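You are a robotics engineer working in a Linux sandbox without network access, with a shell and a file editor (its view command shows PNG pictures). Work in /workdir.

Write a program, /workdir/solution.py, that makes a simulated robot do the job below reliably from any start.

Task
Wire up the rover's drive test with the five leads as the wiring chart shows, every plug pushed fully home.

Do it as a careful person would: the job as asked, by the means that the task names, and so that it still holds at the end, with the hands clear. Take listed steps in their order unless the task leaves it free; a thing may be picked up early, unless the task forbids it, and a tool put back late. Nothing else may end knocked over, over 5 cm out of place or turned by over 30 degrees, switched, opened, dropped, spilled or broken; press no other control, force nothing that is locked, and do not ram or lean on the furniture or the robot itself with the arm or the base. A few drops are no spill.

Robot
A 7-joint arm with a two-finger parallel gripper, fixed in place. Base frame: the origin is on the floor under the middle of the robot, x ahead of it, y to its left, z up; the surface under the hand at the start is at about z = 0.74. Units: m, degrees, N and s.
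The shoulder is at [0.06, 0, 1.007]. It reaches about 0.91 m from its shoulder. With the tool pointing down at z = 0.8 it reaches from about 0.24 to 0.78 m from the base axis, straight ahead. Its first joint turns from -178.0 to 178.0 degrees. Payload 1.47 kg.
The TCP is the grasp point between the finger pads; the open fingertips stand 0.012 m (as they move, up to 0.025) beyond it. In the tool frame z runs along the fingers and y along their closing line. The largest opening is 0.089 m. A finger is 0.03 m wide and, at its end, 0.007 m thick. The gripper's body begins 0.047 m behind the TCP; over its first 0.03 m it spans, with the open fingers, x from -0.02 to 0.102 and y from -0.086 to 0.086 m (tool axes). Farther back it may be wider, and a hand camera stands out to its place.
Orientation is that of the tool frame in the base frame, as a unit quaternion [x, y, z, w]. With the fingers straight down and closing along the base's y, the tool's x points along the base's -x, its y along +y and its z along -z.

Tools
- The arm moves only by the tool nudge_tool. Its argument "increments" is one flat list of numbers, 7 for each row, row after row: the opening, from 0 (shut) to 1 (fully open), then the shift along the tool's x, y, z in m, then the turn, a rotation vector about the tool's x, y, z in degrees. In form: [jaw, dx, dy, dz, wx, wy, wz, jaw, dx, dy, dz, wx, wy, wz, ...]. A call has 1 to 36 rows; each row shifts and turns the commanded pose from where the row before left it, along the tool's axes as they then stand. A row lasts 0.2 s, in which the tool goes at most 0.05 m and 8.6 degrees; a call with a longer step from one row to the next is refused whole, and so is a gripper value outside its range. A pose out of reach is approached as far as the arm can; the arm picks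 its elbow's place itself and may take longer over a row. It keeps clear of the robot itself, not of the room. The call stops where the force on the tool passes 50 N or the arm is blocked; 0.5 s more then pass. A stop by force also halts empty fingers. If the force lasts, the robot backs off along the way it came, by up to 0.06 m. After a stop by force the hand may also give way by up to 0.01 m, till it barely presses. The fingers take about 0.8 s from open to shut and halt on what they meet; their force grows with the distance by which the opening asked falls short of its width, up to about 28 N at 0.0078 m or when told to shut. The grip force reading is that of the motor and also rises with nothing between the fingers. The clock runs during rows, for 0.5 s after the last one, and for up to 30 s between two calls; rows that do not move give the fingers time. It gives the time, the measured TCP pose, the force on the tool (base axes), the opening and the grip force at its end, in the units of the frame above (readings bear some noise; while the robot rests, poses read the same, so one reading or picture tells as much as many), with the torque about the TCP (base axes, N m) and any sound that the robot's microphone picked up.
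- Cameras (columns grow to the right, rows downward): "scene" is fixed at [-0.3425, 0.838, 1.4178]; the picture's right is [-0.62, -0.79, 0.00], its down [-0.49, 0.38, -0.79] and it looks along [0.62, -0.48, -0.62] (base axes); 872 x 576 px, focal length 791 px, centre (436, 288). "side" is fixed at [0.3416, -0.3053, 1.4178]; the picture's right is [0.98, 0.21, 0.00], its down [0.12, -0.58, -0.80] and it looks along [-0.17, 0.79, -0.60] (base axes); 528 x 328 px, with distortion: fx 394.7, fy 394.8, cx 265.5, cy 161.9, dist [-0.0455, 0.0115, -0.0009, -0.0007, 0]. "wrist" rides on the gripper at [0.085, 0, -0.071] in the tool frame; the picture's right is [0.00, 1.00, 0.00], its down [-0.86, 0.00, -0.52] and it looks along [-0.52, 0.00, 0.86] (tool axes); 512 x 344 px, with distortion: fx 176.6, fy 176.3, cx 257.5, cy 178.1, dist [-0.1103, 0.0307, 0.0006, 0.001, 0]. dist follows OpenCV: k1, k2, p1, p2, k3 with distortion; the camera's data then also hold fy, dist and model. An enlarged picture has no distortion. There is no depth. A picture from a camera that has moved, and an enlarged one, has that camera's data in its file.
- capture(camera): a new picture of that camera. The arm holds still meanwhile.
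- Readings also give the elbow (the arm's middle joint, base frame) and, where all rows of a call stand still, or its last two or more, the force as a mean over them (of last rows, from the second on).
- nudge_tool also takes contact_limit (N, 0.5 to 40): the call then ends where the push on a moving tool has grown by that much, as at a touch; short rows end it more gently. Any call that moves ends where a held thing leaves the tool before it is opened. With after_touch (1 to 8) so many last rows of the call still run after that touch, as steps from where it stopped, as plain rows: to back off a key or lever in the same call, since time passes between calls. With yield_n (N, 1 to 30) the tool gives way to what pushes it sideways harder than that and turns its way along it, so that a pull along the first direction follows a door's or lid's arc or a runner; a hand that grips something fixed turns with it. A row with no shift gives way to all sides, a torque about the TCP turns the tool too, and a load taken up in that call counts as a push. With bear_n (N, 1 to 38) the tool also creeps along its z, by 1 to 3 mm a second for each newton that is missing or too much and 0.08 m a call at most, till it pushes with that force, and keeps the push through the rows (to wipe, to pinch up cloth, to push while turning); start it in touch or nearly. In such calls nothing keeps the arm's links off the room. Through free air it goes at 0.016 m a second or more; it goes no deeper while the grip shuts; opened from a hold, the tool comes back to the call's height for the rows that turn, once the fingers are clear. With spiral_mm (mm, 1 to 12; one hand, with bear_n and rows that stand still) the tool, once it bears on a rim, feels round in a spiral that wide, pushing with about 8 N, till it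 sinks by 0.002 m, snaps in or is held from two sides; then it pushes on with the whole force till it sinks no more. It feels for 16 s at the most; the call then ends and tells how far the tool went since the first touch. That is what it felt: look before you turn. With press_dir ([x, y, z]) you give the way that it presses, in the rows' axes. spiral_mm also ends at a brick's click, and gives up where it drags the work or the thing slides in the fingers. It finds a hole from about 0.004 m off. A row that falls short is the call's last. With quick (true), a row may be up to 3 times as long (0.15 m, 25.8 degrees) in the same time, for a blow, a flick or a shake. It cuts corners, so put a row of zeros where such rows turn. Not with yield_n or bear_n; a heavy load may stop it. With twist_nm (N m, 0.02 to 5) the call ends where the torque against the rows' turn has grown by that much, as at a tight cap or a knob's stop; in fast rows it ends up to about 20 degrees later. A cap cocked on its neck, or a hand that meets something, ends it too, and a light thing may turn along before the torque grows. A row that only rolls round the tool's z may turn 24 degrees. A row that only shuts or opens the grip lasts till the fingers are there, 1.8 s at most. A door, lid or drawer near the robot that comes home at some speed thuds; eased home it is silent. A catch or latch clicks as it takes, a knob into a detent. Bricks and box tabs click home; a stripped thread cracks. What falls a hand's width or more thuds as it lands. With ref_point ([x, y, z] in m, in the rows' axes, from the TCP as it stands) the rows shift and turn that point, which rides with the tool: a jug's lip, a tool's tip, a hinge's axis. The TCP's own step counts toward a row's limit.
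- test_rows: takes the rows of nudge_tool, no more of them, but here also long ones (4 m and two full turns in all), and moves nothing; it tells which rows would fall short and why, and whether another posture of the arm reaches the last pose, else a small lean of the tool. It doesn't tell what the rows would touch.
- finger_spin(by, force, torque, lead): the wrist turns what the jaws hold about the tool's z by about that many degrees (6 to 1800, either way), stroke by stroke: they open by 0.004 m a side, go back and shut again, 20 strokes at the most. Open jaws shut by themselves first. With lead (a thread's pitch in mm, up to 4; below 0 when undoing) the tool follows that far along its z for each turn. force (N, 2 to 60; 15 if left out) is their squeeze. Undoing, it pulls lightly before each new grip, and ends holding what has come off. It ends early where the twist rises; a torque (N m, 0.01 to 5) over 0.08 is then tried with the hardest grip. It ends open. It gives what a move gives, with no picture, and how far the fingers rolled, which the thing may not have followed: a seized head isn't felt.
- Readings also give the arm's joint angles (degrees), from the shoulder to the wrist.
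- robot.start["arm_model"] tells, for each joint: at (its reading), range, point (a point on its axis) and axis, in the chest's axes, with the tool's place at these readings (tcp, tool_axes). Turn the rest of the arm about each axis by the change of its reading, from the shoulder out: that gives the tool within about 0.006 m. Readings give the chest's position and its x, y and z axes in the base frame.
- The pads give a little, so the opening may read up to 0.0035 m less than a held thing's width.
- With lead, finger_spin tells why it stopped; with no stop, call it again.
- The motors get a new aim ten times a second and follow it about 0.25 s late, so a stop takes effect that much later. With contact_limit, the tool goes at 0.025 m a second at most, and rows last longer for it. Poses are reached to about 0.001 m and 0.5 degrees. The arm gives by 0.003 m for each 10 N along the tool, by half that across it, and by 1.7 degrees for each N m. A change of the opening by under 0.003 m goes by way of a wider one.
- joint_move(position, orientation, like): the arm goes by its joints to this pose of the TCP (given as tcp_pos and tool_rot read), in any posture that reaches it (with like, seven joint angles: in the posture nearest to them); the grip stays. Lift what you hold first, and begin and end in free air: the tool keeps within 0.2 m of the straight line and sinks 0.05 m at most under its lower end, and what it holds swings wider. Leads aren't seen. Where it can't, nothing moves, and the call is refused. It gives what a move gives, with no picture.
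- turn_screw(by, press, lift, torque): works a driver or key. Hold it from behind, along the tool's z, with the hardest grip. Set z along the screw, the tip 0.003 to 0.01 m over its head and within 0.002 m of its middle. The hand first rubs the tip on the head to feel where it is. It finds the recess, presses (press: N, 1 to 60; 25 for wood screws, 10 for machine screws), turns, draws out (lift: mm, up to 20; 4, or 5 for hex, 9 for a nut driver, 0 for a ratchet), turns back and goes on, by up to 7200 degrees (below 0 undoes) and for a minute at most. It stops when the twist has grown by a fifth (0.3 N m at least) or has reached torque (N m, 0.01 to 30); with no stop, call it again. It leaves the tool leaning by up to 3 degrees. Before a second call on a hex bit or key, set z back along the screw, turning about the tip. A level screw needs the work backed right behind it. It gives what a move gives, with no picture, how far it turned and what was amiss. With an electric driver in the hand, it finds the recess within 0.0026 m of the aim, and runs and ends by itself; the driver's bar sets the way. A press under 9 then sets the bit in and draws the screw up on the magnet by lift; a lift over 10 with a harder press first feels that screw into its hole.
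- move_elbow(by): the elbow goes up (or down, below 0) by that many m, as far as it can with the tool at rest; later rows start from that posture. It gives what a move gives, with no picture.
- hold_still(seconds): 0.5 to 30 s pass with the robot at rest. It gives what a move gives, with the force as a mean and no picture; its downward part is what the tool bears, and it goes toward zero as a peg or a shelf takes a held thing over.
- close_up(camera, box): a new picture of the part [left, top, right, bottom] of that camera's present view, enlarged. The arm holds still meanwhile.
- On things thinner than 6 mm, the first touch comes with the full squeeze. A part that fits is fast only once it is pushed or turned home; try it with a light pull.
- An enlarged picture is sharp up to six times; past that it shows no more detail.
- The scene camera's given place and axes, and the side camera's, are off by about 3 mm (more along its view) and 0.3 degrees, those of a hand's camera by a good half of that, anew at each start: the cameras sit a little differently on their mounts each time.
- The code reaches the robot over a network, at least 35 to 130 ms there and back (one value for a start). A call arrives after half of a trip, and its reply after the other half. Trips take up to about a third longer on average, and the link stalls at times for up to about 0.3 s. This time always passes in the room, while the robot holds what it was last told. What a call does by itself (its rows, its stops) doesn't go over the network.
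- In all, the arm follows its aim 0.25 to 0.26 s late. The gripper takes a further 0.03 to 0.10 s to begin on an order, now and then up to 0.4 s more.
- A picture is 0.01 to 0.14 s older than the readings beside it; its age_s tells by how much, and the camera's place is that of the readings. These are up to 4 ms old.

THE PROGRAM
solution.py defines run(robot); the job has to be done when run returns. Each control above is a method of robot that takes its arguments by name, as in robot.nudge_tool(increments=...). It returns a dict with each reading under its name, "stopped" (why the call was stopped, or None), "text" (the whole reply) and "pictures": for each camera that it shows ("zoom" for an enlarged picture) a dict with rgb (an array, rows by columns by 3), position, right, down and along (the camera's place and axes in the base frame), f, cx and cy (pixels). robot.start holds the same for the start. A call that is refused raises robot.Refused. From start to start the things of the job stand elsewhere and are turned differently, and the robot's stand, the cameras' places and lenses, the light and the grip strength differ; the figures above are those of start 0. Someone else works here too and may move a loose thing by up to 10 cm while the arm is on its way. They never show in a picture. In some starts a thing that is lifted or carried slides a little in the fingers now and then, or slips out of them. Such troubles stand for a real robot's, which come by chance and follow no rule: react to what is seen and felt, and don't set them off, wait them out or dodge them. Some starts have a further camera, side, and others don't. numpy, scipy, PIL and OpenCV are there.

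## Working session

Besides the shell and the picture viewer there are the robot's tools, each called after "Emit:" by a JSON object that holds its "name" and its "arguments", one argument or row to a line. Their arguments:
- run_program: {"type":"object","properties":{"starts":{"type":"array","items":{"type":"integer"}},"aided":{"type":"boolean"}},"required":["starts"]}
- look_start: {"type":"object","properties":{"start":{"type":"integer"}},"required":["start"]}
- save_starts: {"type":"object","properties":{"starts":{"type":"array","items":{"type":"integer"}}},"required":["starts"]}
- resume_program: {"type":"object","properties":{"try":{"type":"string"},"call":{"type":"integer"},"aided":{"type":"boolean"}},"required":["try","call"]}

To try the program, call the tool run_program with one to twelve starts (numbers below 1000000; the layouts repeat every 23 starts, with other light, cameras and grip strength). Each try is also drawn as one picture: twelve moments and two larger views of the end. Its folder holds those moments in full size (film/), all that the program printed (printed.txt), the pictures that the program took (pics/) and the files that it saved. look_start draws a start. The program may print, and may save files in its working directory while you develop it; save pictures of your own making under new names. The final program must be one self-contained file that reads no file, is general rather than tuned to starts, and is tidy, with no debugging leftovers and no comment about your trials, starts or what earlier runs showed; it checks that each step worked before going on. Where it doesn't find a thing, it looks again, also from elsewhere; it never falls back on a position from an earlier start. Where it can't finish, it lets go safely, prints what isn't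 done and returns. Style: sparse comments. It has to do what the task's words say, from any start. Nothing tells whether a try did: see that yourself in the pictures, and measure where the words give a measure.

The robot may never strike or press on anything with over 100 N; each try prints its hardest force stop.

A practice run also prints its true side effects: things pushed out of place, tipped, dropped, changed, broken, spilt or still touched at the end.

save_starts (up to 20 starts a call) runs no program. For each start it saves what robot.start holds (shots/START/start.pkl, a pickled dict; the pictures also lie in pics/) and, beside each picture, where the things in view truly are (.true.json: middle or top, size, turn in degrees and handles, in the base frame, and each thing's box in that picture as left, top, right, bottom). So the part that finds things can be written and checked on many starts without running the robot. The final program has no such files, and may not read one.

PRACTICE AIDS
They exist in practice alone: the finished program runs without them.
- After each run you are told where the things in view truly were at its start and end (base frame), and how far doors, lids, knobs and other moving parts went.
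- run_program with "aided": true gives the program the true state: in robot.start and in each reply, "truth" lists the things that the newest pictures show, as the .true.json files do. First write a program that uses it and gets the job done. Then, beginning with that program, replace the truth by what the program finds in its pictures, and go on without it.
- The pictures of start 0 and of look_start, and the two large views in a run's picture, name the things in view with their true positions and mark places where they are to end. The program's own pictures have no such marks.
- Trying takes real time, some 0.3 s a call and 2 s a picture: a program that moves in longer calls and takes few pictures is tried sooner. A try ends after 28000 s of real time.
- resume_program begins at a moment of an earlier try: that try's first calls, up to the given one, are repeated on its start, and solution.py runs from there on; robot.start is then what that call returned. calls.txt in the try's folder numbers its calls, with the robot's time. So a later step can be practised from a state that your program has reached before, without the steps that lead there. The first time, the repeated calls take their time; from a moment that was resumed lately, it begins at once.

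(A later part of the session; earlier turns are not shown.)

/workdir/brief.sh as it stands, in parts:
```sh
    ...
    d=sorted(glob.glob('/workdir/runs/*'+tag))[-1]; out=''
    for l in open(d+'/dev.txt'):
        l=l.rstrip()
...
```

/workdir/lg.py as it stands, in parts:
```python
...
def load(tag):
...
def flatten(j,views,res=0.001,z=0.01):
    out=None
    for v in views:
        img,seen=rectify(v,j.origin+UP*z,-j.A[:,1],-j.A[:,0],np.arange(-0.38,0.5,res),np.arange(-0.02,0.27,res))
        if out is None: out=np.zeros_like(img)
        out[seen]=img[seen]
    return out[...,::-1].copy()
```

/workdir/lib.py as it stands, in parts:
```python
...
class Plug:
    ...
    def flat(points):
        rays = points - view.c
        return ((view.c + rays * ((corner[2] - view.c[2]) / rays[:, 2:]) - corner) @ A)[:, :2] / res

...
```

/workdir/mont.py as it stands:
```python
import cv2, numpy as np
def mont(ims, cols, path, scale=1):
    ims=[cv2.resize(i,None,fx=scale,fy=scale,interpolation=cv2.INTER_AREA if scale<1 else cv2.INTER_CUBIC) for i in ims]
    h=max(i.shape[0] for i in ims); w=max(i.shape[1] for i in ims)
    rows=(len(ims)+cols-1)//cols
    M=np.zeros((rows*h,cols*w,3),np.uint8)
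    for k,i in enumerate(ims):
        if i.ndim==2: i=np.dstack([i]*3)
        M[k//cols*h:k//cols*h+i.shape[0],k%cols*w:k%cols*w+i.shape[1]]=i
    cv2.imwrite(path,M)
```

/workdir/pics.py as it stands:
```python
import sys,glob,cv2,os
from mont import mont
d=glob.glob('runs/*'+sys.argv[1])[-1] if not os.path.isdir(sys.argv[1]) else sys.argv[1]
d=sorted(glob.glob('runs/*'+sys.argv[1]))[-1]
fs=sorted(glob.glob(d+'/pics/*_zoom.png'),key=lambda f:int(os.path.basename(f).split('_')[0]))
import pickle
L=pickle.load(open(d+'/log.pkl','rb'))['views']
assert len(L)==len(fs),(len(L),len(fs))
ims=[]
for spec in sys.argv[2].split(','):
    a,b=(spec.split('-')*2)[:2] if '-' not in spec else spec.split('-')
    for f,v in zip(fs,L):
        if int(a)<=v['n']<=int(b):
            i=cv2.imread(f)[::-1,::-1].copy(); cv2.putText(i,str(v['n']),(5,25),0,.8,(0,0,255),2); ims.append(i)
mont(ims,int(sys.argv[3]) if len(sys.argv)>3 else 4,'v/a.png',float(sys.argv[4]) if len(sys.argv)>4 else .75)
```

```bash
cd /workdir && cat > flat.py <<'EOF'
# flattened overviews of a run: flat.py TAG [first last]
from lg import *
import re
tag=sys.argv[1]; j,V=load(tag); d=sorted(glob.glob('runs/*'+tag))[-1]
L=open(d+'/dev.txt').read().splitlines(); ks=sorted(V); ims=[]
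a,b=(int(sys.argv[2]),int(sys.argv[3])) if len(sys.argv)>3 else (0,9999)
for i,l in enumerate(L):
    if l.startswith('#') and ' over' in l:
        n=int(l.split()[0][1:])
        if not a<=n<=b: continue
        k=ks.index(n); vs=[V[x] for x in ks[k-2:k+1]]
        if ks[k-2]!=n-2: vs=[V[x] for x in ks[max(k-6,0):k+1] if x>n-20][::-1]
        im=flatten(j,vs,0.0016); nx=L[i+1] if i+1<len(L) else ''
        m=re.search(r'\[\s*(\S+)\s+(\S+)',nx)
        if m: cv2.circle(im,(int((0.38-float(m[2])/1000)/.0016),int((0.02-float(m[1])/1000)/.0016)),5,(255,0,255),1)
        cv2.putText(im,'#%d %s'%(n,(nx.split()+['',''])[1]+('P' if 'aside' in nx else '')),(3,170),0,.6,(0,0,0),2); ims.append(im)
mont(ims,3,'v/a.png',1)
EOF
python3 flat.py 014_start4; grep -- "->\|THUD\|thud" runs/014_start4/dev.txt | cut -c1-110
```

```text
 -> 8 COMPUTER DATA 2 aside data [-135.   -90.5    6.5] y3 p0 r0 s0.00
 -> 1 BATTERY OUT aside power [-70.  131.7   6.5] y11 p0 r0 s0.00
 -> 0 LEFT motor 
 -> 9 COMPUTER NET 
 -> 8 COMPUTER DATA 2 aside data [-135.   -10.8    6.5] y7 p0 r0 s0.00
 -> 11 SCANNER NET aside net [-135.  -320.7    6.5] y-8 p0 r0 s0.00
 -> 1 BATTERY OUT aside power [-170.    40.3    6.5] y9 p0 r0 s0.00
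 -> 8 COMPUTER DATA 2 aside data [-70.  -53.3   6.5] y4 p0 r0 s0.00
 -> 10 RIGHT motor aside motor [ -70.  -313.2    6.5] y-7 p0 r0 s0.00
 -> 3 CONTROLLER A 
 -> 8 COMPUTER DATA 2 aside data [-70.  -55.2   6.5] y4 p0 r0 s0.00
 -> 1 BATTERY OUT aside power [-70.   42.1   6.5] y8 p0 r0 s0.00
 -> 11 SCANNER NET aside net [ -70.  -410.3    6.5] y-11 p0 r0 s0.00
    #452 nudge_tool None thud [-0.3, -0.3, -0.4]
 -> 10 RIGHT motor aside motor [ -70.  -282.6    6.5] y-6 p0 r0 s0.00
    #487 joint_move the held thing left the tool; the commanded pose is now the  thud [0.0, -0.1, 0.0]
 -> 6 CONTROLLER B aside motor [-170.   127.8    6.5] y13 p0 r0 s0.00
    #515 joint_move None thud [0.3, 0.8, -0.6]
 -> 1 BATTERY OUT 
 -> 10 RIGHT motor aside motor [-170.  -124.4    6.5] y1 p0 r0 s0.00
 -> 8 COMPUTER DATA 2 aside data [-100.   -49.9    6.5] y4 p0 r0 s0.00
 -> 11 SCANNER NET aside net [ -70.  -393.2    6.5] y-10 p0 r0 s0.00
 -> 11 SCANNER NET 
 -> 8 COMPUTER DATA 2 aside data [-170.  -174.2    6.5] y-2 p0 r0 s0.00
 -> 5 CONTROLLER DATA aside data [-170.  -113.8    6.5] y2 p0 r0 s0.00
 -> 5 CONTROLLER DATA aside data [-170.  -231.3    6.5] y-5 p0 r0 s0.00
 -> 5 CONTROLLER DATA aside data [-170.  -230.2    6.5] y-4 p0 r0 s0.00
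```

View /workdir/v/a.png

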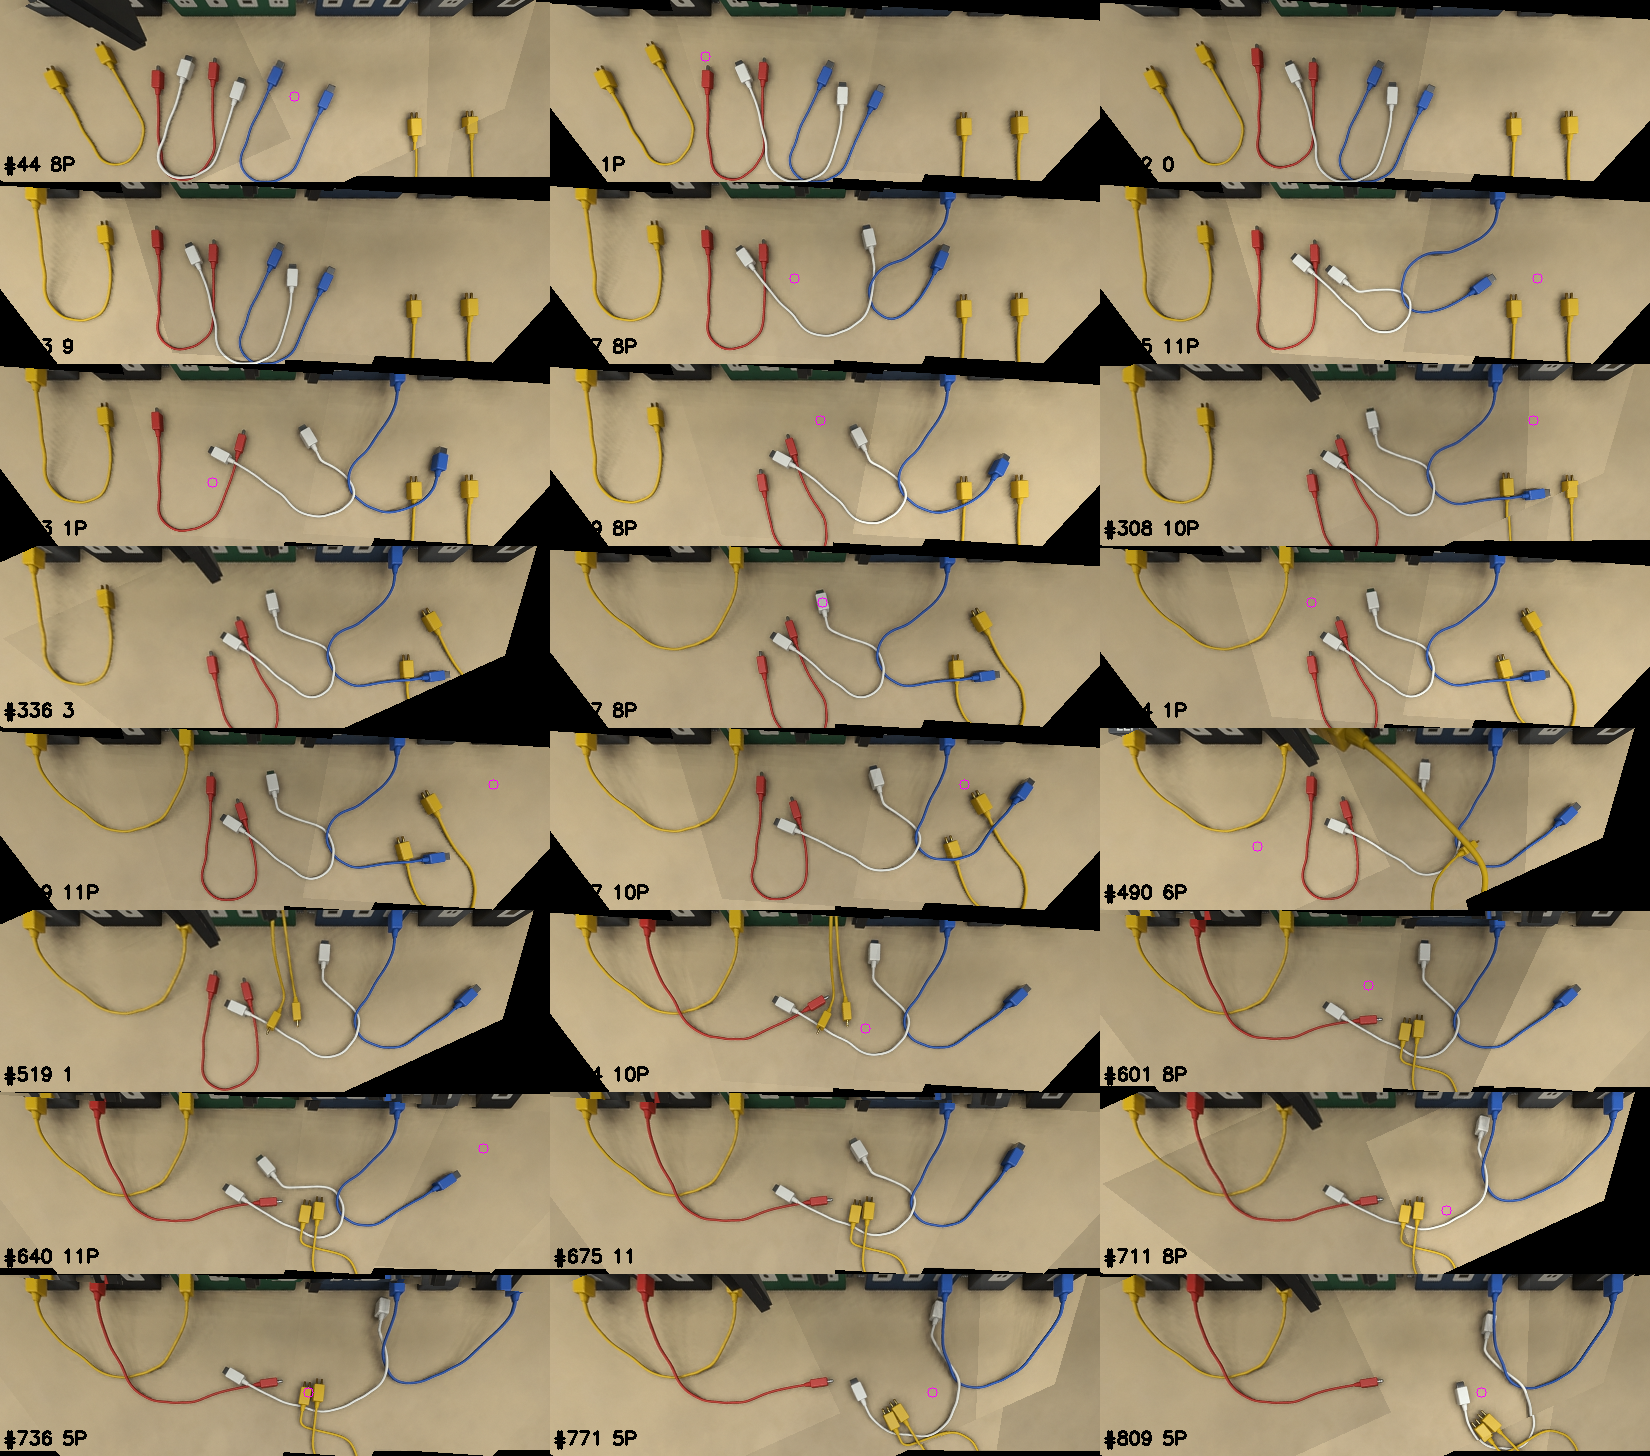

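```bash
cd /workdir && sed -n '/^#429/,/^#519/p' runs/014_start4/dev.txt | cut -c1-190; grep -n "^ *\(4[6-8][0-9]\) " runs/014_start4/calls.txt | cut -c1-200 | head -30; python3 pics.py 014_start4 432-440,460-500 4 0.75
```

```text
#429 t651 over 6:(-175,-269,11,0.70) 10:(-99,-312,27,0.82) 1:(-70,46,3,0.79) 4:(-114,-5,19,0.90) 5:(-130,10,51,0.85) 8:(-66,-55,11,0.89) 11:(-188,-320,-85,0.78)
 -> 11 SCANNER NET aside net [ -70.  -410.3    6.5] y-11 p0 r0 s0.00
   lean 8 side -1
   insp #438 net [-187.4 -315.8    8.6] y-82 p-8 r0 s1.00 true-est [-0.4  0.2 -0.4] yaw -0 tilt 82 z [0.738, 0.758] gap 26.0 off [0. 0. 0.]  
   closed #446 gap 16.2 [  -0.6  136.1 -116.3]
    #449 nudge_tool stopped in row 9: the force on the tool changed by as much a None [-1.0, 0.0, 0.2]
    #452 nudge_tool None thud [-0.3, -0.3, -0.4]
#457 t694 over 6:(-175,-266,19,0.71) 10:(-99,-313,27,0.82) 1:(-70,46,3,0.79) 4:(-112,-12,19,0.87) 5:(-135,4,67,0.86) 8:(-58,-141,19,0.81) 11:(-79,-379,-37,0.74)
 -> 10 RIGHT motor aside motor [ -70.  -282.6    6.5] y-6 p0 r0 s0.00
   lean 8 side 1
   insp #468 motor [ -99.9 -312.5    6.5] y30 p0 r0 s1.00 true-est [ 0.5 -0.4 -0.5] yaw 0 tilt 90 z [0.74, 0.753] gap 27.0 off [0. 0. 0.]  
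   closed #475 gap 17.1 [  4.1 122.2 121.6]
    #487 joint_move the held thing left the tool; the commanded pose is now the  thud [0.0, -0.1, 0.0]
#490 t749 over 6:(-236,158,155,0.82) 10:(-126,-70,-125,0.79) 1:(-71,43,-5,0.81) 4:(-111,-12,19,0.85) 5:(-135,3,67,0.88) 8:(-47,-139,-5,0.89) 11:(-118,-369,-45,0.76)
 -> 6 CONTROLLER B aside motor [-170.   127.8    6.5] y13 p0 r0 s0.00
   lean 8 side 1
   insp #501 motor [-235.1  157.3    6.5] y155 p-0 r0 s0.99 true-est [-1.3 -0.2  0.5] yaw 0 tilt 90 z [0.74, 0.753] gap 27.0 off [0. 0. 0.]  
   closed #509 gap 17.2 [  2.9 124.2  54.5]
    #515 joint_move None thud [0.3, 0.8, -0.6]
#519 t805 over 6:(-158,-57,155,0.74) 10:(-141,-94,-173,0.77) 1:(-97,40,-13,0.79) 4:(-110,-15,11,0.82) 5:(-135,4,67,0.86) 8:(-47,-138,-5,0.88) 11:(-118,-368,-45,0.76)
460:460 706.6 s joint_move
461:461 707.7 s hold_still
462:462 707.8 s close_up
463:463 709.8 s joint_move
464:464 710.9 s hold_still
465:465 711.0 s close_up
466:466 714.4 s nudge_tool
467:467 715.4 s hold_still
468:468 715.5 s close_up
469:469 716.7 s nudge_tool
470:470 718.7 s nudge_tool
471:471 719.5 s nudge_tool
472:472 720.3 s nudge_tool
473:473 721.0 s nudge_tool
474:474 723.2 s nudge_tool
475:475 724.4 s nudge_tool
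476:476 730.6 s nudge_tool
477:477 732.8 s nudge_tool
478:478 733.9 s nudge_tool
479:479 735.3 s nudge_tool
480:480 736.9 s nudge_tool
481:481 738.4 s joint_move
482:482 739.5 s hold_still
483:483 739.5 s close_up
484:484 739.9 s close_up
485:485 741.2 s close_up
486:486 744.3 s joint_move
487:487 747.7 s joint_move
488:488 748.8 s hold_still
489:489 748.9 s close_up
```

View /workdir/v/a.png

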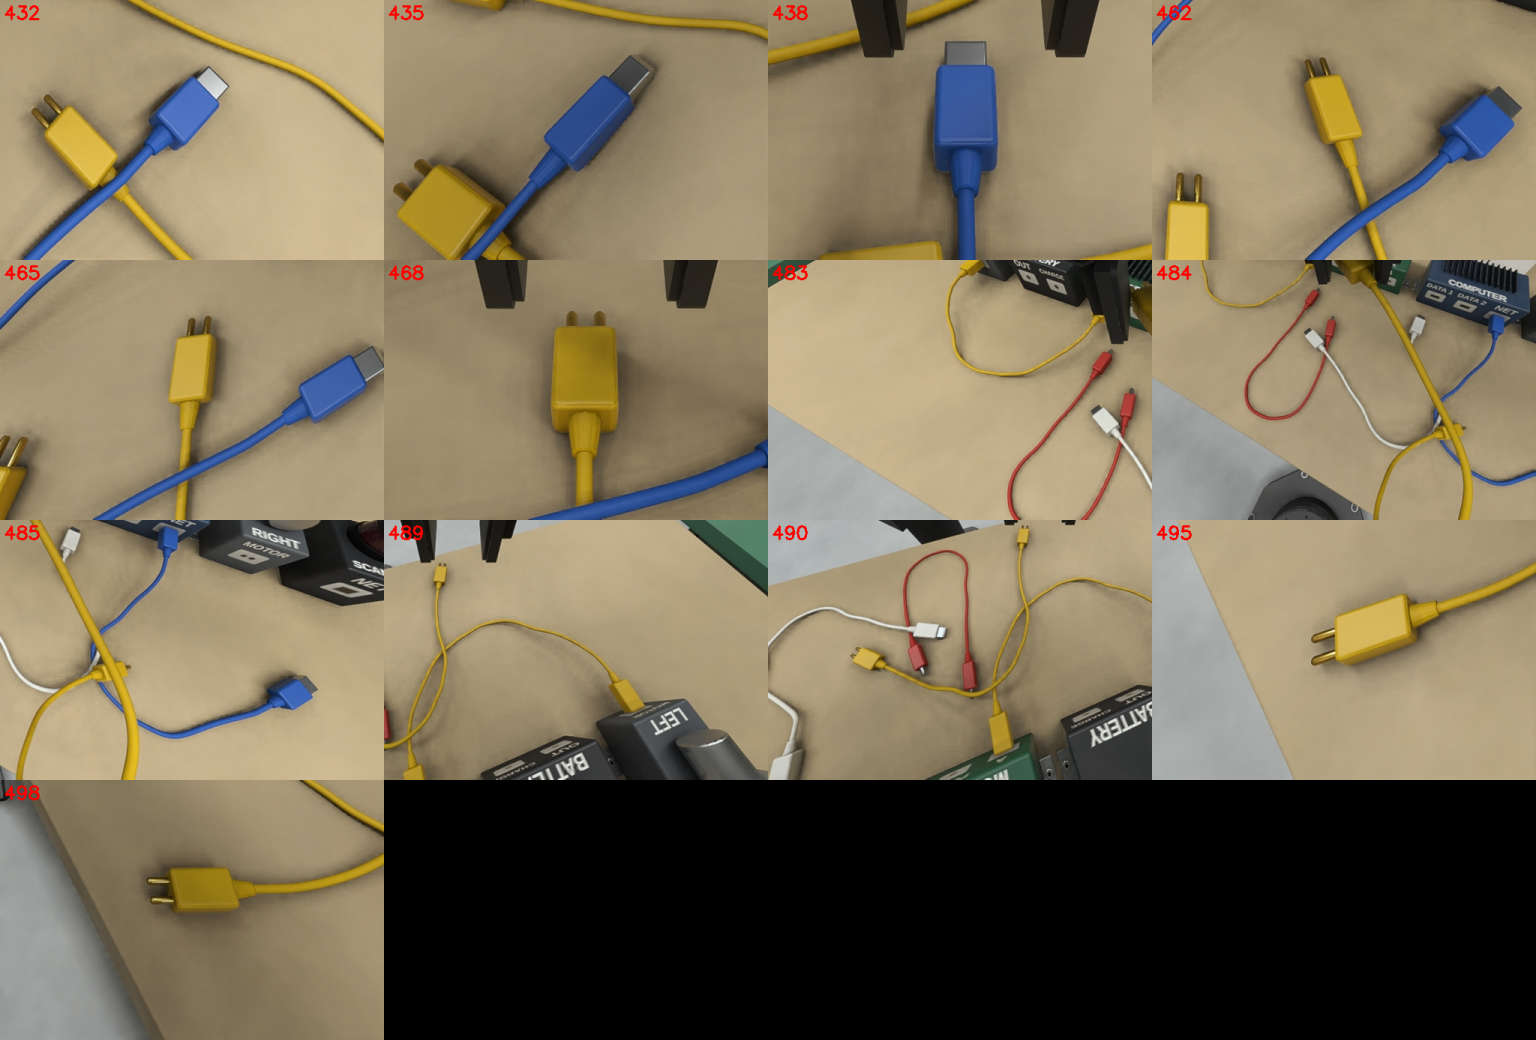

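```bash
cd /workdir && cat mk.sh && wc -l base.py kin.py arm.py see.py plates.py plugs.py grip.py plan.py job.py dev.py && cat job.py
```

```text
cat base.py kin.py arm.py see.py plates.py plugs.py grip.py plan.py job.py > lib.py
cat lib.py dev.py > solution.py
   61 base.py
   25 kin.py
  107 arm.py
   75 see.py
   93 plates.py
  221 plugs.py
  114 grip.py
  144 plan.py
  387 job.py
  115 dev.py
 1342 total


# Views of the sockets: side of the last joint, the camera's place (left, back, up), lean, half width, turn.
SURVEY = [(-1, 0.0, 0.15, 0.26, 0, 0.1, 0), (-1, 0.26, 0.17, 0.16, 18, 0.1, 0), (-1, 0.16, 0.16, 0.16, 15, 0.13, 0),
          (-1, 0.04, 0.16, 0.2, 10, 0.12, -25), (1, -0.39, 0.17, 0.16, 18, 0.1, 0), (1, -0.29, 0.16, 0.16, 15, 0.13, 0),
          (1, -0.19, 0.16, 0.2, 10, 0.12, 25), (1, -0.08, 0.16, 0.16, 15, 0.13, 0)]


class Setback(Exception):
    """A step did not work; the job goes on from a fresh look."""


class Job:
    def __init__(self, robot):
        self.robot, self.arm = robot, Arm(robot)
        self.side, self.held, self.origin = -1, None, None
        self.seated, self.handled, self.trouble, self.laid_aside = set(), set(), {}, []

    def place(self, origin, angle):
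        self.origin, self.angle, self.A = origin, angle, frame_axes(angle)

    def at(self, ahead, left, up):
        return self.origin + self.A @ [ahead, left, up]

    def local(self, p):
        return (p - self.origin) @ self.A

    def rise(self):
        arm = self.arm
        if arm.p[2] < TABLE + 0.11:
            arm.go([*arm.p[:2], TABLE + 0.14], step=0.02)

    def stand(self, side, left=-0.06, ahead=-0.13):
        """Brings the hand high over the leads, with the last joint on one side."""
        self.rise()
        p = self.at(ahead, left, 0.22)
        for self.side in [self.side] * (side != self.side) + [side]:
            self.arm.fly(p, tool_axes(self.arm.easy_heading(p, self.angle, self.side)), self.side)

    def look(self, eye, lean, heading, points):
        """A close-up of these points from eye(lean, heading), leaning further where the arm needs it."""
        arm = self.arm
        for lean in range(lean, 33, 4):
            for _ in range(3):
                heading = arm.easy_heading(eye(lean, heading) - tool_axes(heading, lean) @ arm.mount[0], heading, self.side)
            R = tool_axes(heading, lean)
            p = eye(lean, heading) - R @ arm.mount[0]
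            if arm.reaches(p, R, self.side):
                break
        self.rise()
        arm.fly(p, R, self.side)
        return arm.close_up(points)

    def look_down(self, target, across, heading, size):
        def eye(lean, heading):
            return target + frame_axes(heading) @ [-0.2 * math.tan(math.radians(lean + 4)), across, 0.2]
        return self.look(eye, 8, heading, target + SIGNS * [size, size, 0.005])

    def easy_side(self, p):
        return -1 if wrap(self.arm.bearing(p) - self.angle) > 0 else 1

    def survey(self):
        """Finds the row of units and measures every socket in it."""
        arm = self.arm
        self.place(*locate_row([View(self.robot.start["pictures"][c]) for c in ("scene", "wrist")])[1:])
        self.stand(-1, self.local(arm.kin.point[0])[1] + 0.12, -0.15)
        view = arm.close_up([self.at(x, y, 0) for x in (-0.3, 0.05) for y in (-0.45, 0.4)])
        self.tint = bench_tint(view.rgb)
        self.place(*locate_row([view])[1:])
        seen = []
        for shift in ((0, 0, 0), (0.02, 0.025, 0), (-0.01, -0.025, 0.02)):
            for side, left, back, up, lean, half, turn in SURVEY:
                if side != self.side:
                    self.stand(side)
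                points = [self.at(0, left + shift[1] + y, z) for z in (0, 0.06) for y in (-half, half)]
                view = self.look(lambda *_: self.at(*np.add((-back, left, up), shift)), lean, self.angle + math.radians(turn), points)
                seen += find_plates(view, self.origin, self.angle)
            groups = group_plates(seen)
            if len(groups) == len(SOCKETS) and all(any(s["kind"] == kind for s in g) for g, (_, kind) in zip(groups, SOCKETS)):
                break
        else:
            raise Setback("the sockets were not all found")
        origin, angle, lefts, arm.lens_error, _ = fit_row(groups, self.origin, self.angle)
        self.place(origin, angle)
        self.seats = [Plug(kind, self.at(-BODY[kind][0] / 2, left, SOCKET_HEIGHT), self.A) for (_, kind), left in zip(SOCKETS, lefts)]

    def spot(self, view, ahead, left, kinds=BODY):
        return spot_plugs(view, self.tint, self.origin, self.angle, ahead, left, kinds, [self.seats[s] for s in self.seated])

    def overview(self):
        """The loose plugs, by the socket that each is meant for."""
        found = []
        for middle, strips in ((-0.06, (0.21, -0.06, -0.33)), (0.15, (0.3, 0.05)), (-0.27, (-0.17, -0.42))):
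            self.stand(self.side if middle == -0.06 else self.easy_side(self.at(-0.13, middle, 0)), middle)
            for left in strips:
                view = self.arm.close_up([self.at(x, left + y, 0) for x in (-0.25, 0.0) for y in (-0.17, 0.17)])
                found += self.spot(view, (-0.33, 0.0), (left - 0.25, left + 0.25))
            loose = self.assign(distinct(found))
            if len(loose) + len(self.seated) == 10 and min(plug.score for plug in loose.values()) > 0.62:
                break
        return loose

    def assign(self, found):
        """Gives each lead's plugs, from left to right, to its free sockets; the two yellow leads lie at opposite sides."""
        loose = {}
        for kind in BODY:
            sockets = [s for pair in CHART for s in pair if SOCKETS[s][1] == kind and s not in self.seated]
            plugs = sorted([plug for plug in found if plug.kind == kind][:len(sockets)], key=lambda plug: -self.local(plug.p)[1])
            chosen = min(itertools.combinations(sockets, len(plugs)),
                         key=lambda c: sum(np.linalg.norm(self.seats[s].p - plug.p) for s, plug in zip(c, plugs)))
            loose.update(zip(chosen, plugs))
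        return loose

    def awkward(self, plug, socket):
        """The cost of a plug that needs a wide turn of the wrist or lies close to the units."""
        turns = [math.degrees(wrap(self.arm.bearing(p.p) - p.heading)) for p in (plug, self.seats[socket])]
        askew = abs(wrap(plug.heading - self.angle))
        front = self.local(plug.p)[0] + 0.017 + 0.048 * math.sin(min(askew, math.pi / 2))
        return 0.6 * ramp(min(-min(turns), max(turns)), 16, 24) + 0.3 * ramp(askew, 0.9, 1.6) + 2 * ramp(front, -0.006, 0.004)

    def spots(self, plug, other):
        """Poses on the bench at which a plug could be laid aside, turned so that the wrist can take it from either side."""
        left = self.local(plug.p)[1]
        places = [self.at(x, left + y, plug.half[2]) for x in (-0.07, -0.1, -0.135, -0.17) for y in np.arange(-0.12, 0.121, 0.03)]
        places = [p for p in places if 0.06 < np.linalg.norm(p - other.p) < 0.22 and -0.42 < self.local(p)[1] < 0.31]
        return [Plug(plug.kind, p, frame_axes(self.angle + 0.4 * wrap(self.arm.bearing(p) - self.angle))) for p in places]

    def choose(self, loose):
        """The socket whose plug goes next, and a pose to lay it at instead of seating it, or None."""
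        known = {**loose, **{s: self.seats[s] for s in self.seated}}
        leads = {pair: Lead([known[s] for s in pair], [s in self.seated for s in pair], pair in self.handled)
                 for pair in CHART if all(s in known for s in pair)}
        self.planner = Planner(leads, self.seats, self.awkward, self.trouble)
        if all(all(lead.seated) for lead in leads.values()):
            return min(loose, key=lambda s: self.trouble.get(s, 0)), None
        return self.planner.next_move(self.spots, self.laid_aside)

    def free_spot(self, plug, socket):
        """A clear pose on the bench that the arm reaches as it stands, and from which it can go on to the socket."""
        seat = self.seats[socket]
        other = next((stages[0].plugs[1 - pair.index(socket)] for pair, stages in zip(self.planner.pairs, self.planner.stages) if socket in pair), None)
        poses = [pose for pose in self.spots(plug, other or seat) if np.linalg.norm(pose.p - plug.p) > 0.025]
        poses = [pose for pose in poses if self.posture_for(plug, pose, [self.side]) and self.posture_for(pose, seat)]
        if not poses:
            raise Setback("there is no place to lay the plug")
        return self.planner.lay_aside(socket, poses)[1] if other else min(poses, key=lambda pose: np.linalg.norm(pose.p - plug.p))

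    def posture_for(self, plug, goal, sides=None):
        """The least lean, and the side of the last joint, with which the arm reaches a plug both here and there; or None."""
        for lean in (8, 12, 16, 20, 24, 27):
            grips = [Grip(plug, lean), Grip(goal, lean)]
            first = -1 if sum(wrap(self.arm.bearing(g.p) - g.plug.heading) for g in grips) > 0 else 1
            for side in sides or (first, -first):
                if all(self.arm.reaches(g.p, g.R, side) for g in grips):
                    return lean, side
        return None

    def fixtures(self, plug):
        """Points on the units' fronts and on the seated plugs near this plug."""
        left = self.local(plug.p)[1]
        front = np.mgrid[-0.002:0.03:0.008, left - 0.1:left + 0.1:0.003, 0.002:0.106:0.004].reshape(3, -1).T
        body, tail = np.mgrid[-1:1:10j, -1:1:7j, -1:1:3j].reshape(3, -1).T, cone(-0.02, -0.03, 0.004, 0.003)
        return np.vstack([self.origin + front @ self.A.T] + [self.seats[s].world(np.vstack([body * self.seats[s].half, tail])) for s in self.seated])

    def inspect(self, plug, lean):
        """Measures a plug from three places; gives it and the best hold on it, if any, with the hand just over that."""
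        arm = self.arm
        heading = self.angle + np.clip(wrap(plug.heading - self.angle), -0.4, 0.4)
        first = math.copysign(0.075, (arm.p - plug.p) @ self.A[:, 1])
        views = [self.look_down(plug.p, across, heading, 0.04) for across in (first, -first)]
        ahead, left, _ = self.local(plug.p)
        near = [self.spot(view, (ahead - 0.05, ahead + 0.05), (left - 0.05, left + 0.05), [plug.kind]) for view in views]
        near = [p for found in near for p in [p for p in found if np.linalg.norm(p.p - plug.p) < 0.025][:1]]
        if not near:
            raise Setback("the plug is not where it was seen")
        plug = max(near, key=lambda p: p.score)
        plug = measure(Plug(plug.kind, crossing(views, near) if len(near) == 2 else plug.p, plug.R), views, self.tint)
        grip = self.grip_on(plug, lean, np.zeros((0, 3)))
        if grip is None:
            return plug, None
        arm.run(arm.rows([(grip.p + UP * 0.125, grip.R), (grip.p + UP * 0.05, grip.R)], 0.02, jaw=grip.gap / OPENING))
        views.append(arm.close_up(plug.world(SIGNS * [0.035, 0.035, 0.01])))
        plug = measure(plug, views, self.tint)
        return plug, self.grip_on(plug, lean, clutter(plug, views, self.tint))

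    def grip_on(self, plug, lean, soft):
        if plug.score < (0.6 if plug.level() else 0.82):
            return None
        upright = Grip(plug, 2)
        return best_grip(plug, lean, 2 if self.arm.reaches(upright.p, upright.R, self.side) else lean, soft, self.fixtures(plug))

    def grip_on_cable(self, plug):
        """A hold on the cable of a plug that cannot be taken as it lies, with the hand just over that."""
        arm = self.arm
        view = self.look_down(plug.world([-0.07, 0, 0]), 0, self.angle + np.clip(wrap(plug.heading - self.angle), -0.8, 0.8), 0.065)
        for grip in cable_grips(plug, 8, view, self.tint):
            sides = [side for side in (self.side, -self.side) if arm.reaches(grip.p, grip.R, side)]
            if sides and not grip.meets(self.fixtures(plug)).any():
                if sides[0] != self.side:
                    self.stand(sides[0])
                arm.run(arm.rows([(grip.p + UP * 0.125, grip.R), (grip.p + UP * 0.05, grip.R)], 0.02, jaw=grip.gap / OPENING))
                grip.draw = 0.025 if plug.level() else 0.0
                return grip
        raise Setback("there is no room for the fingers")

    def feel(self, p, R, step, limit=6, slack=0.004):
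        """A move near the bench that ends the step at any touch well short of its goal."""
        self.arm.go(p, R, step=step, contact_limit=limit)
        if np.linalg.norm(self.arm.p - p) > slack:
            raise Setback("the hand met something on its way")

    def take(self, grip):
        arm, plug = self.arm, grip.plug
        if grip.sweep:
            over, shift = grip.sweep
            arm.go([*(over.p + shift)[:2], arm.p[2]], over.R, step=0.008, jaw=0)
            self.feel(over.p + shift, over.R, 0.005)
            self.feel(over.p, over.R, 0.002)
            arm.grip(grip.gap)
        else:
            arm.go([*grip.p[:2], arm.p[2]], grip.R, step=0.008, jaw=grip.gap / OPENING)
            self.feel(grip.p + UP * 0.016, grip.R, 0.005)
            arm.settle(grip.p + UP * 0.016, grip.R, contact_limit=8)
        self.feel(grip.p, grip.R, 0.002, 5, 0.003)
        arm.grip(0)
        if abs(arm.last["finger_gap"] - grip.width) > 0.0018 + 0.002 * (not plug.level() or grip.front < 0):
            self.let_go()
            raise Setback("the fingers did not close on what they were meant to")
        along = unit(plug.R[:, 0] @ arm.R * [1, 0, 1])
        self.held = Plug(plug.kind, (plug.p - arm.p) @ arm.R * [1, 0, 1], np.column_stack([along, [0, 1, 0], np.cross(along, [0, 1, 0])]))

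    def let_go(self):
        arm = self.arm
        arm.grip(max(arm.last["finger_gap"], 0.013) + 0.008)
        self.held = None
        arm.go(arm.p + UP * 0.03 + arm.R[:, 0] * 0.004, step=0.008)

    def check_hold(self):
        if self.arm.last["finger_gap"] < 0.008:
            self.held = None
            raise Setback("the plug slipped out of the fingers")

    def tool_for(self, pose):
        """The tool's pose that brings the held plug to this pose."""
        R = pose.R @ self.held.R.T
        return pose.p - R @ self.held.p, R

    def carry(self, pose):
        """Lifts the held plug over the other leads and brings it over a pose."""
        arm = self.arm
        p, R = self.tool_for(Plug(pose.kind, [*pose.p[:2], TABLE + 0.058], pose.R))
        self.feel(np.array([*arm.p[:2], p[2]]), arm.R, 0.005, 8, 0.01)
        self.feel(p, R, 0.005, 8, 0.01)

    def set_down(self, pose, lift=0.05):
        arm = self.arm
        p, R = self.tool_for(Plug(pose.kind, [*pose.p[:2], TABLE + pose.half[2]], frame_axes(pose.heading)))
        arm.run(arm.rows([(np.r_[arm.p[:2], p[2] + lift], arm.R), (p + UP * lift, R), (p + UP * 0.012, R)], 0.005), contact_limit=8)
        arm.go([*arm.p[:2], p[2]], step=0.0015, contact_limit=3)
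        self.let_go()

    def shortfall(self, socket):
        """How far the held plug still is from its seat, along the socket."""
        return (self.seats[socket].p - self.arm.p - self.arm.R @ self.held.p) @ self.A[:, 0]

    def push(self, socket):
        """Pushes the held plug home and lets go of it; one that does not enter is drawn back."""
        arm, ahead = self.arm, self.A[:, 0]
        arm.heard("snap")
        arm.go(arm.p + ahead * (max(self.shortfall(socket), 0) + 0.011), step=0.001, contact_limit=16)
        if not arm.heard("snap"):
            arm.run([[0] * 7] * 3, bear_n=22, spiral_mm=4, press_dir=(ahead @ arm.R).tolist())
        if self.shortfall(socket) > 0.004:
            arm.go(arm.p - ahead * 0.022, step=0.003)
            raise Setback("the tip did not enter")
        self.let_go()

    def insert(self, socket):
        seat = self.seats[socket]
        far, near = (Plug(seat.kind, seat.world([-TIP[seat.kind][0] - gap, 0, 0]), seat.R) for gap in (0.015, 0.004))
        self.carry(far)
        self.feel(*self.tool_for(far), 0.005, 8)
        self.arm.settle(*self.tool_for(near), contact_limit=8)
        self.check_hold()
        self.push(socket)

    def plug_at(self, socket):
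        """The plug that stands in a socket, measured from above, or None."""
        seat = self.seats[socket]
        view = self.look_down(seat.p, 0, self.angle, 0.025)

        def in_socket(plug):
            return np.r_[((plug.p - seat.p) @ seat.R)[1:] / 0.0003, Rot.from_matrix(seat.R.T @ plug.R).as_rotvec(degrees=True)]

        fits = [fit_plug(Plug(seat.kind, seat.world([-out, 0, 0]), seat.R), [view], self.tint, in_socket) for out in (0, 0.004, 0.008)]
        best = max(fits, key=lambda plug: plug.score)
        return best if best.score > 0.5 else None

    def confirm(self, socket):
        """Looks whether a socket's plug is fully home, and pushes it again if it stands out."""
        seat = self.seats[socket]
        self.seated.discard(socket)
        for pushes in range(3):
            plug = self.plug_at(socket)
            if plug is None:
                return False
            if (seat.p - plug.p) @ self.A[:, 0] < 0.0012:
                self.seated.add(socket)
                return True
            if pushes < 2:
                grip = Grip(plug, self.ready_for(plug, seat))
                self.arm.go(grip.p + UP * 0.085, grip.R, step=0.02, jaw=grip.gap / OPENING)
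                self.take(grip)
                self.push(socket)
        return False

    def ready_for(self, plug, goal):
        """Turns the wrist to the side from which it can bring a plug to a goal, and gives the lean for that."""
        posture = self.posture_for(plug, goal)
        if posture is None:
            raise Setback("the plug is out of reach")
        if posture[1] != self.side:
            self.stand(posture[1])
        return posture[0]

    def move(self, plug, socket, aside):
        """Takes a plug to its socket, or lays it at the pose aside."""
        if self.posture_for(plug, aside or self.seats[socket]) is None:
            self.ready_for(plug, plug)
            aside = self.free_spot(plug, socket)
        plug, grip = self.inspect(plug, self.ready_for(plug, aside or self.seats[socket]))
        if grip is None or self.trouble.get(socket, 0) % 3 == 2:
            grip = self.grip_on_cable(plug)
            aside = self.free_spot(grip.plug, socket)
        elif not 0 < grip.front < plug.half[0] or not (plug.level() or socket in self.laid_aside):
            aside = aside or self.free_spot(plug, socket)
        self.take(grip)
        self.handled.update(pair for pair in CHART if socket in pair)
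        self.home = Plug(plug.kind, grip.plug.world([-grip.draw, 0, 0]), grip.plug.R)
        if grip.draw:
            self.feel(self.arm.p - grip.plug.R[:, 0] * grip.draw + UP * 0.001, self.arm.R, 0.003, 8)
        if aside:
            self.laid_aside.append(socket)
            self.trouble.pop(socket, None)
            self.set_down(aside, 0.05 if grip.front > 0 else 0.075)
            return
        self.insert(socket)
        if not self.confirm(socket):
            raise Setback("the plug is not home")
        self.trouble, self.laid_aside = {}, []

    def confirm_all(self):
        for socket in sorted(self.seated, reverse=self.side > 0):
            if self.easy_side(self.seats[socket].p) != self.side:
                self.stand(-self.side)
            self.confirm(socket)

    def work(self):
        self.survey()
        for _ in range(24):
            socket = None
            try:
                if self.arm.heard("pop") or len(self.seated) == 10:
                    self.confirm_all()
                if len(self.seated) == 10:
                    return
                loose = self.overview()
                if not loose:
                    raise Setback("no loose plug is in sight")
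                socket, aside = self.choose(loose)
                self.move(loose[socket], socket, aside)
            except Setback as why:
                print(why if socket is None else f"{SOCKETS[socket][0]}: {why}")
                self.trouble[socket] = self.trouble.get(socket, 0) + 1
                if self.held:
                    self.set_down(self.home)


def run(robot):
    job = Job(robot)
    try:
        job.work()
    except Setback as why:
        print(why)
    job.stand(job.side)
    missing = [SOCKETS[s][0] for pair in CHART for s in pair if s not in job.seated]
    print("Not plugged in: " + ", ".join(missing) if missing else "All ten plugs are home.")
```

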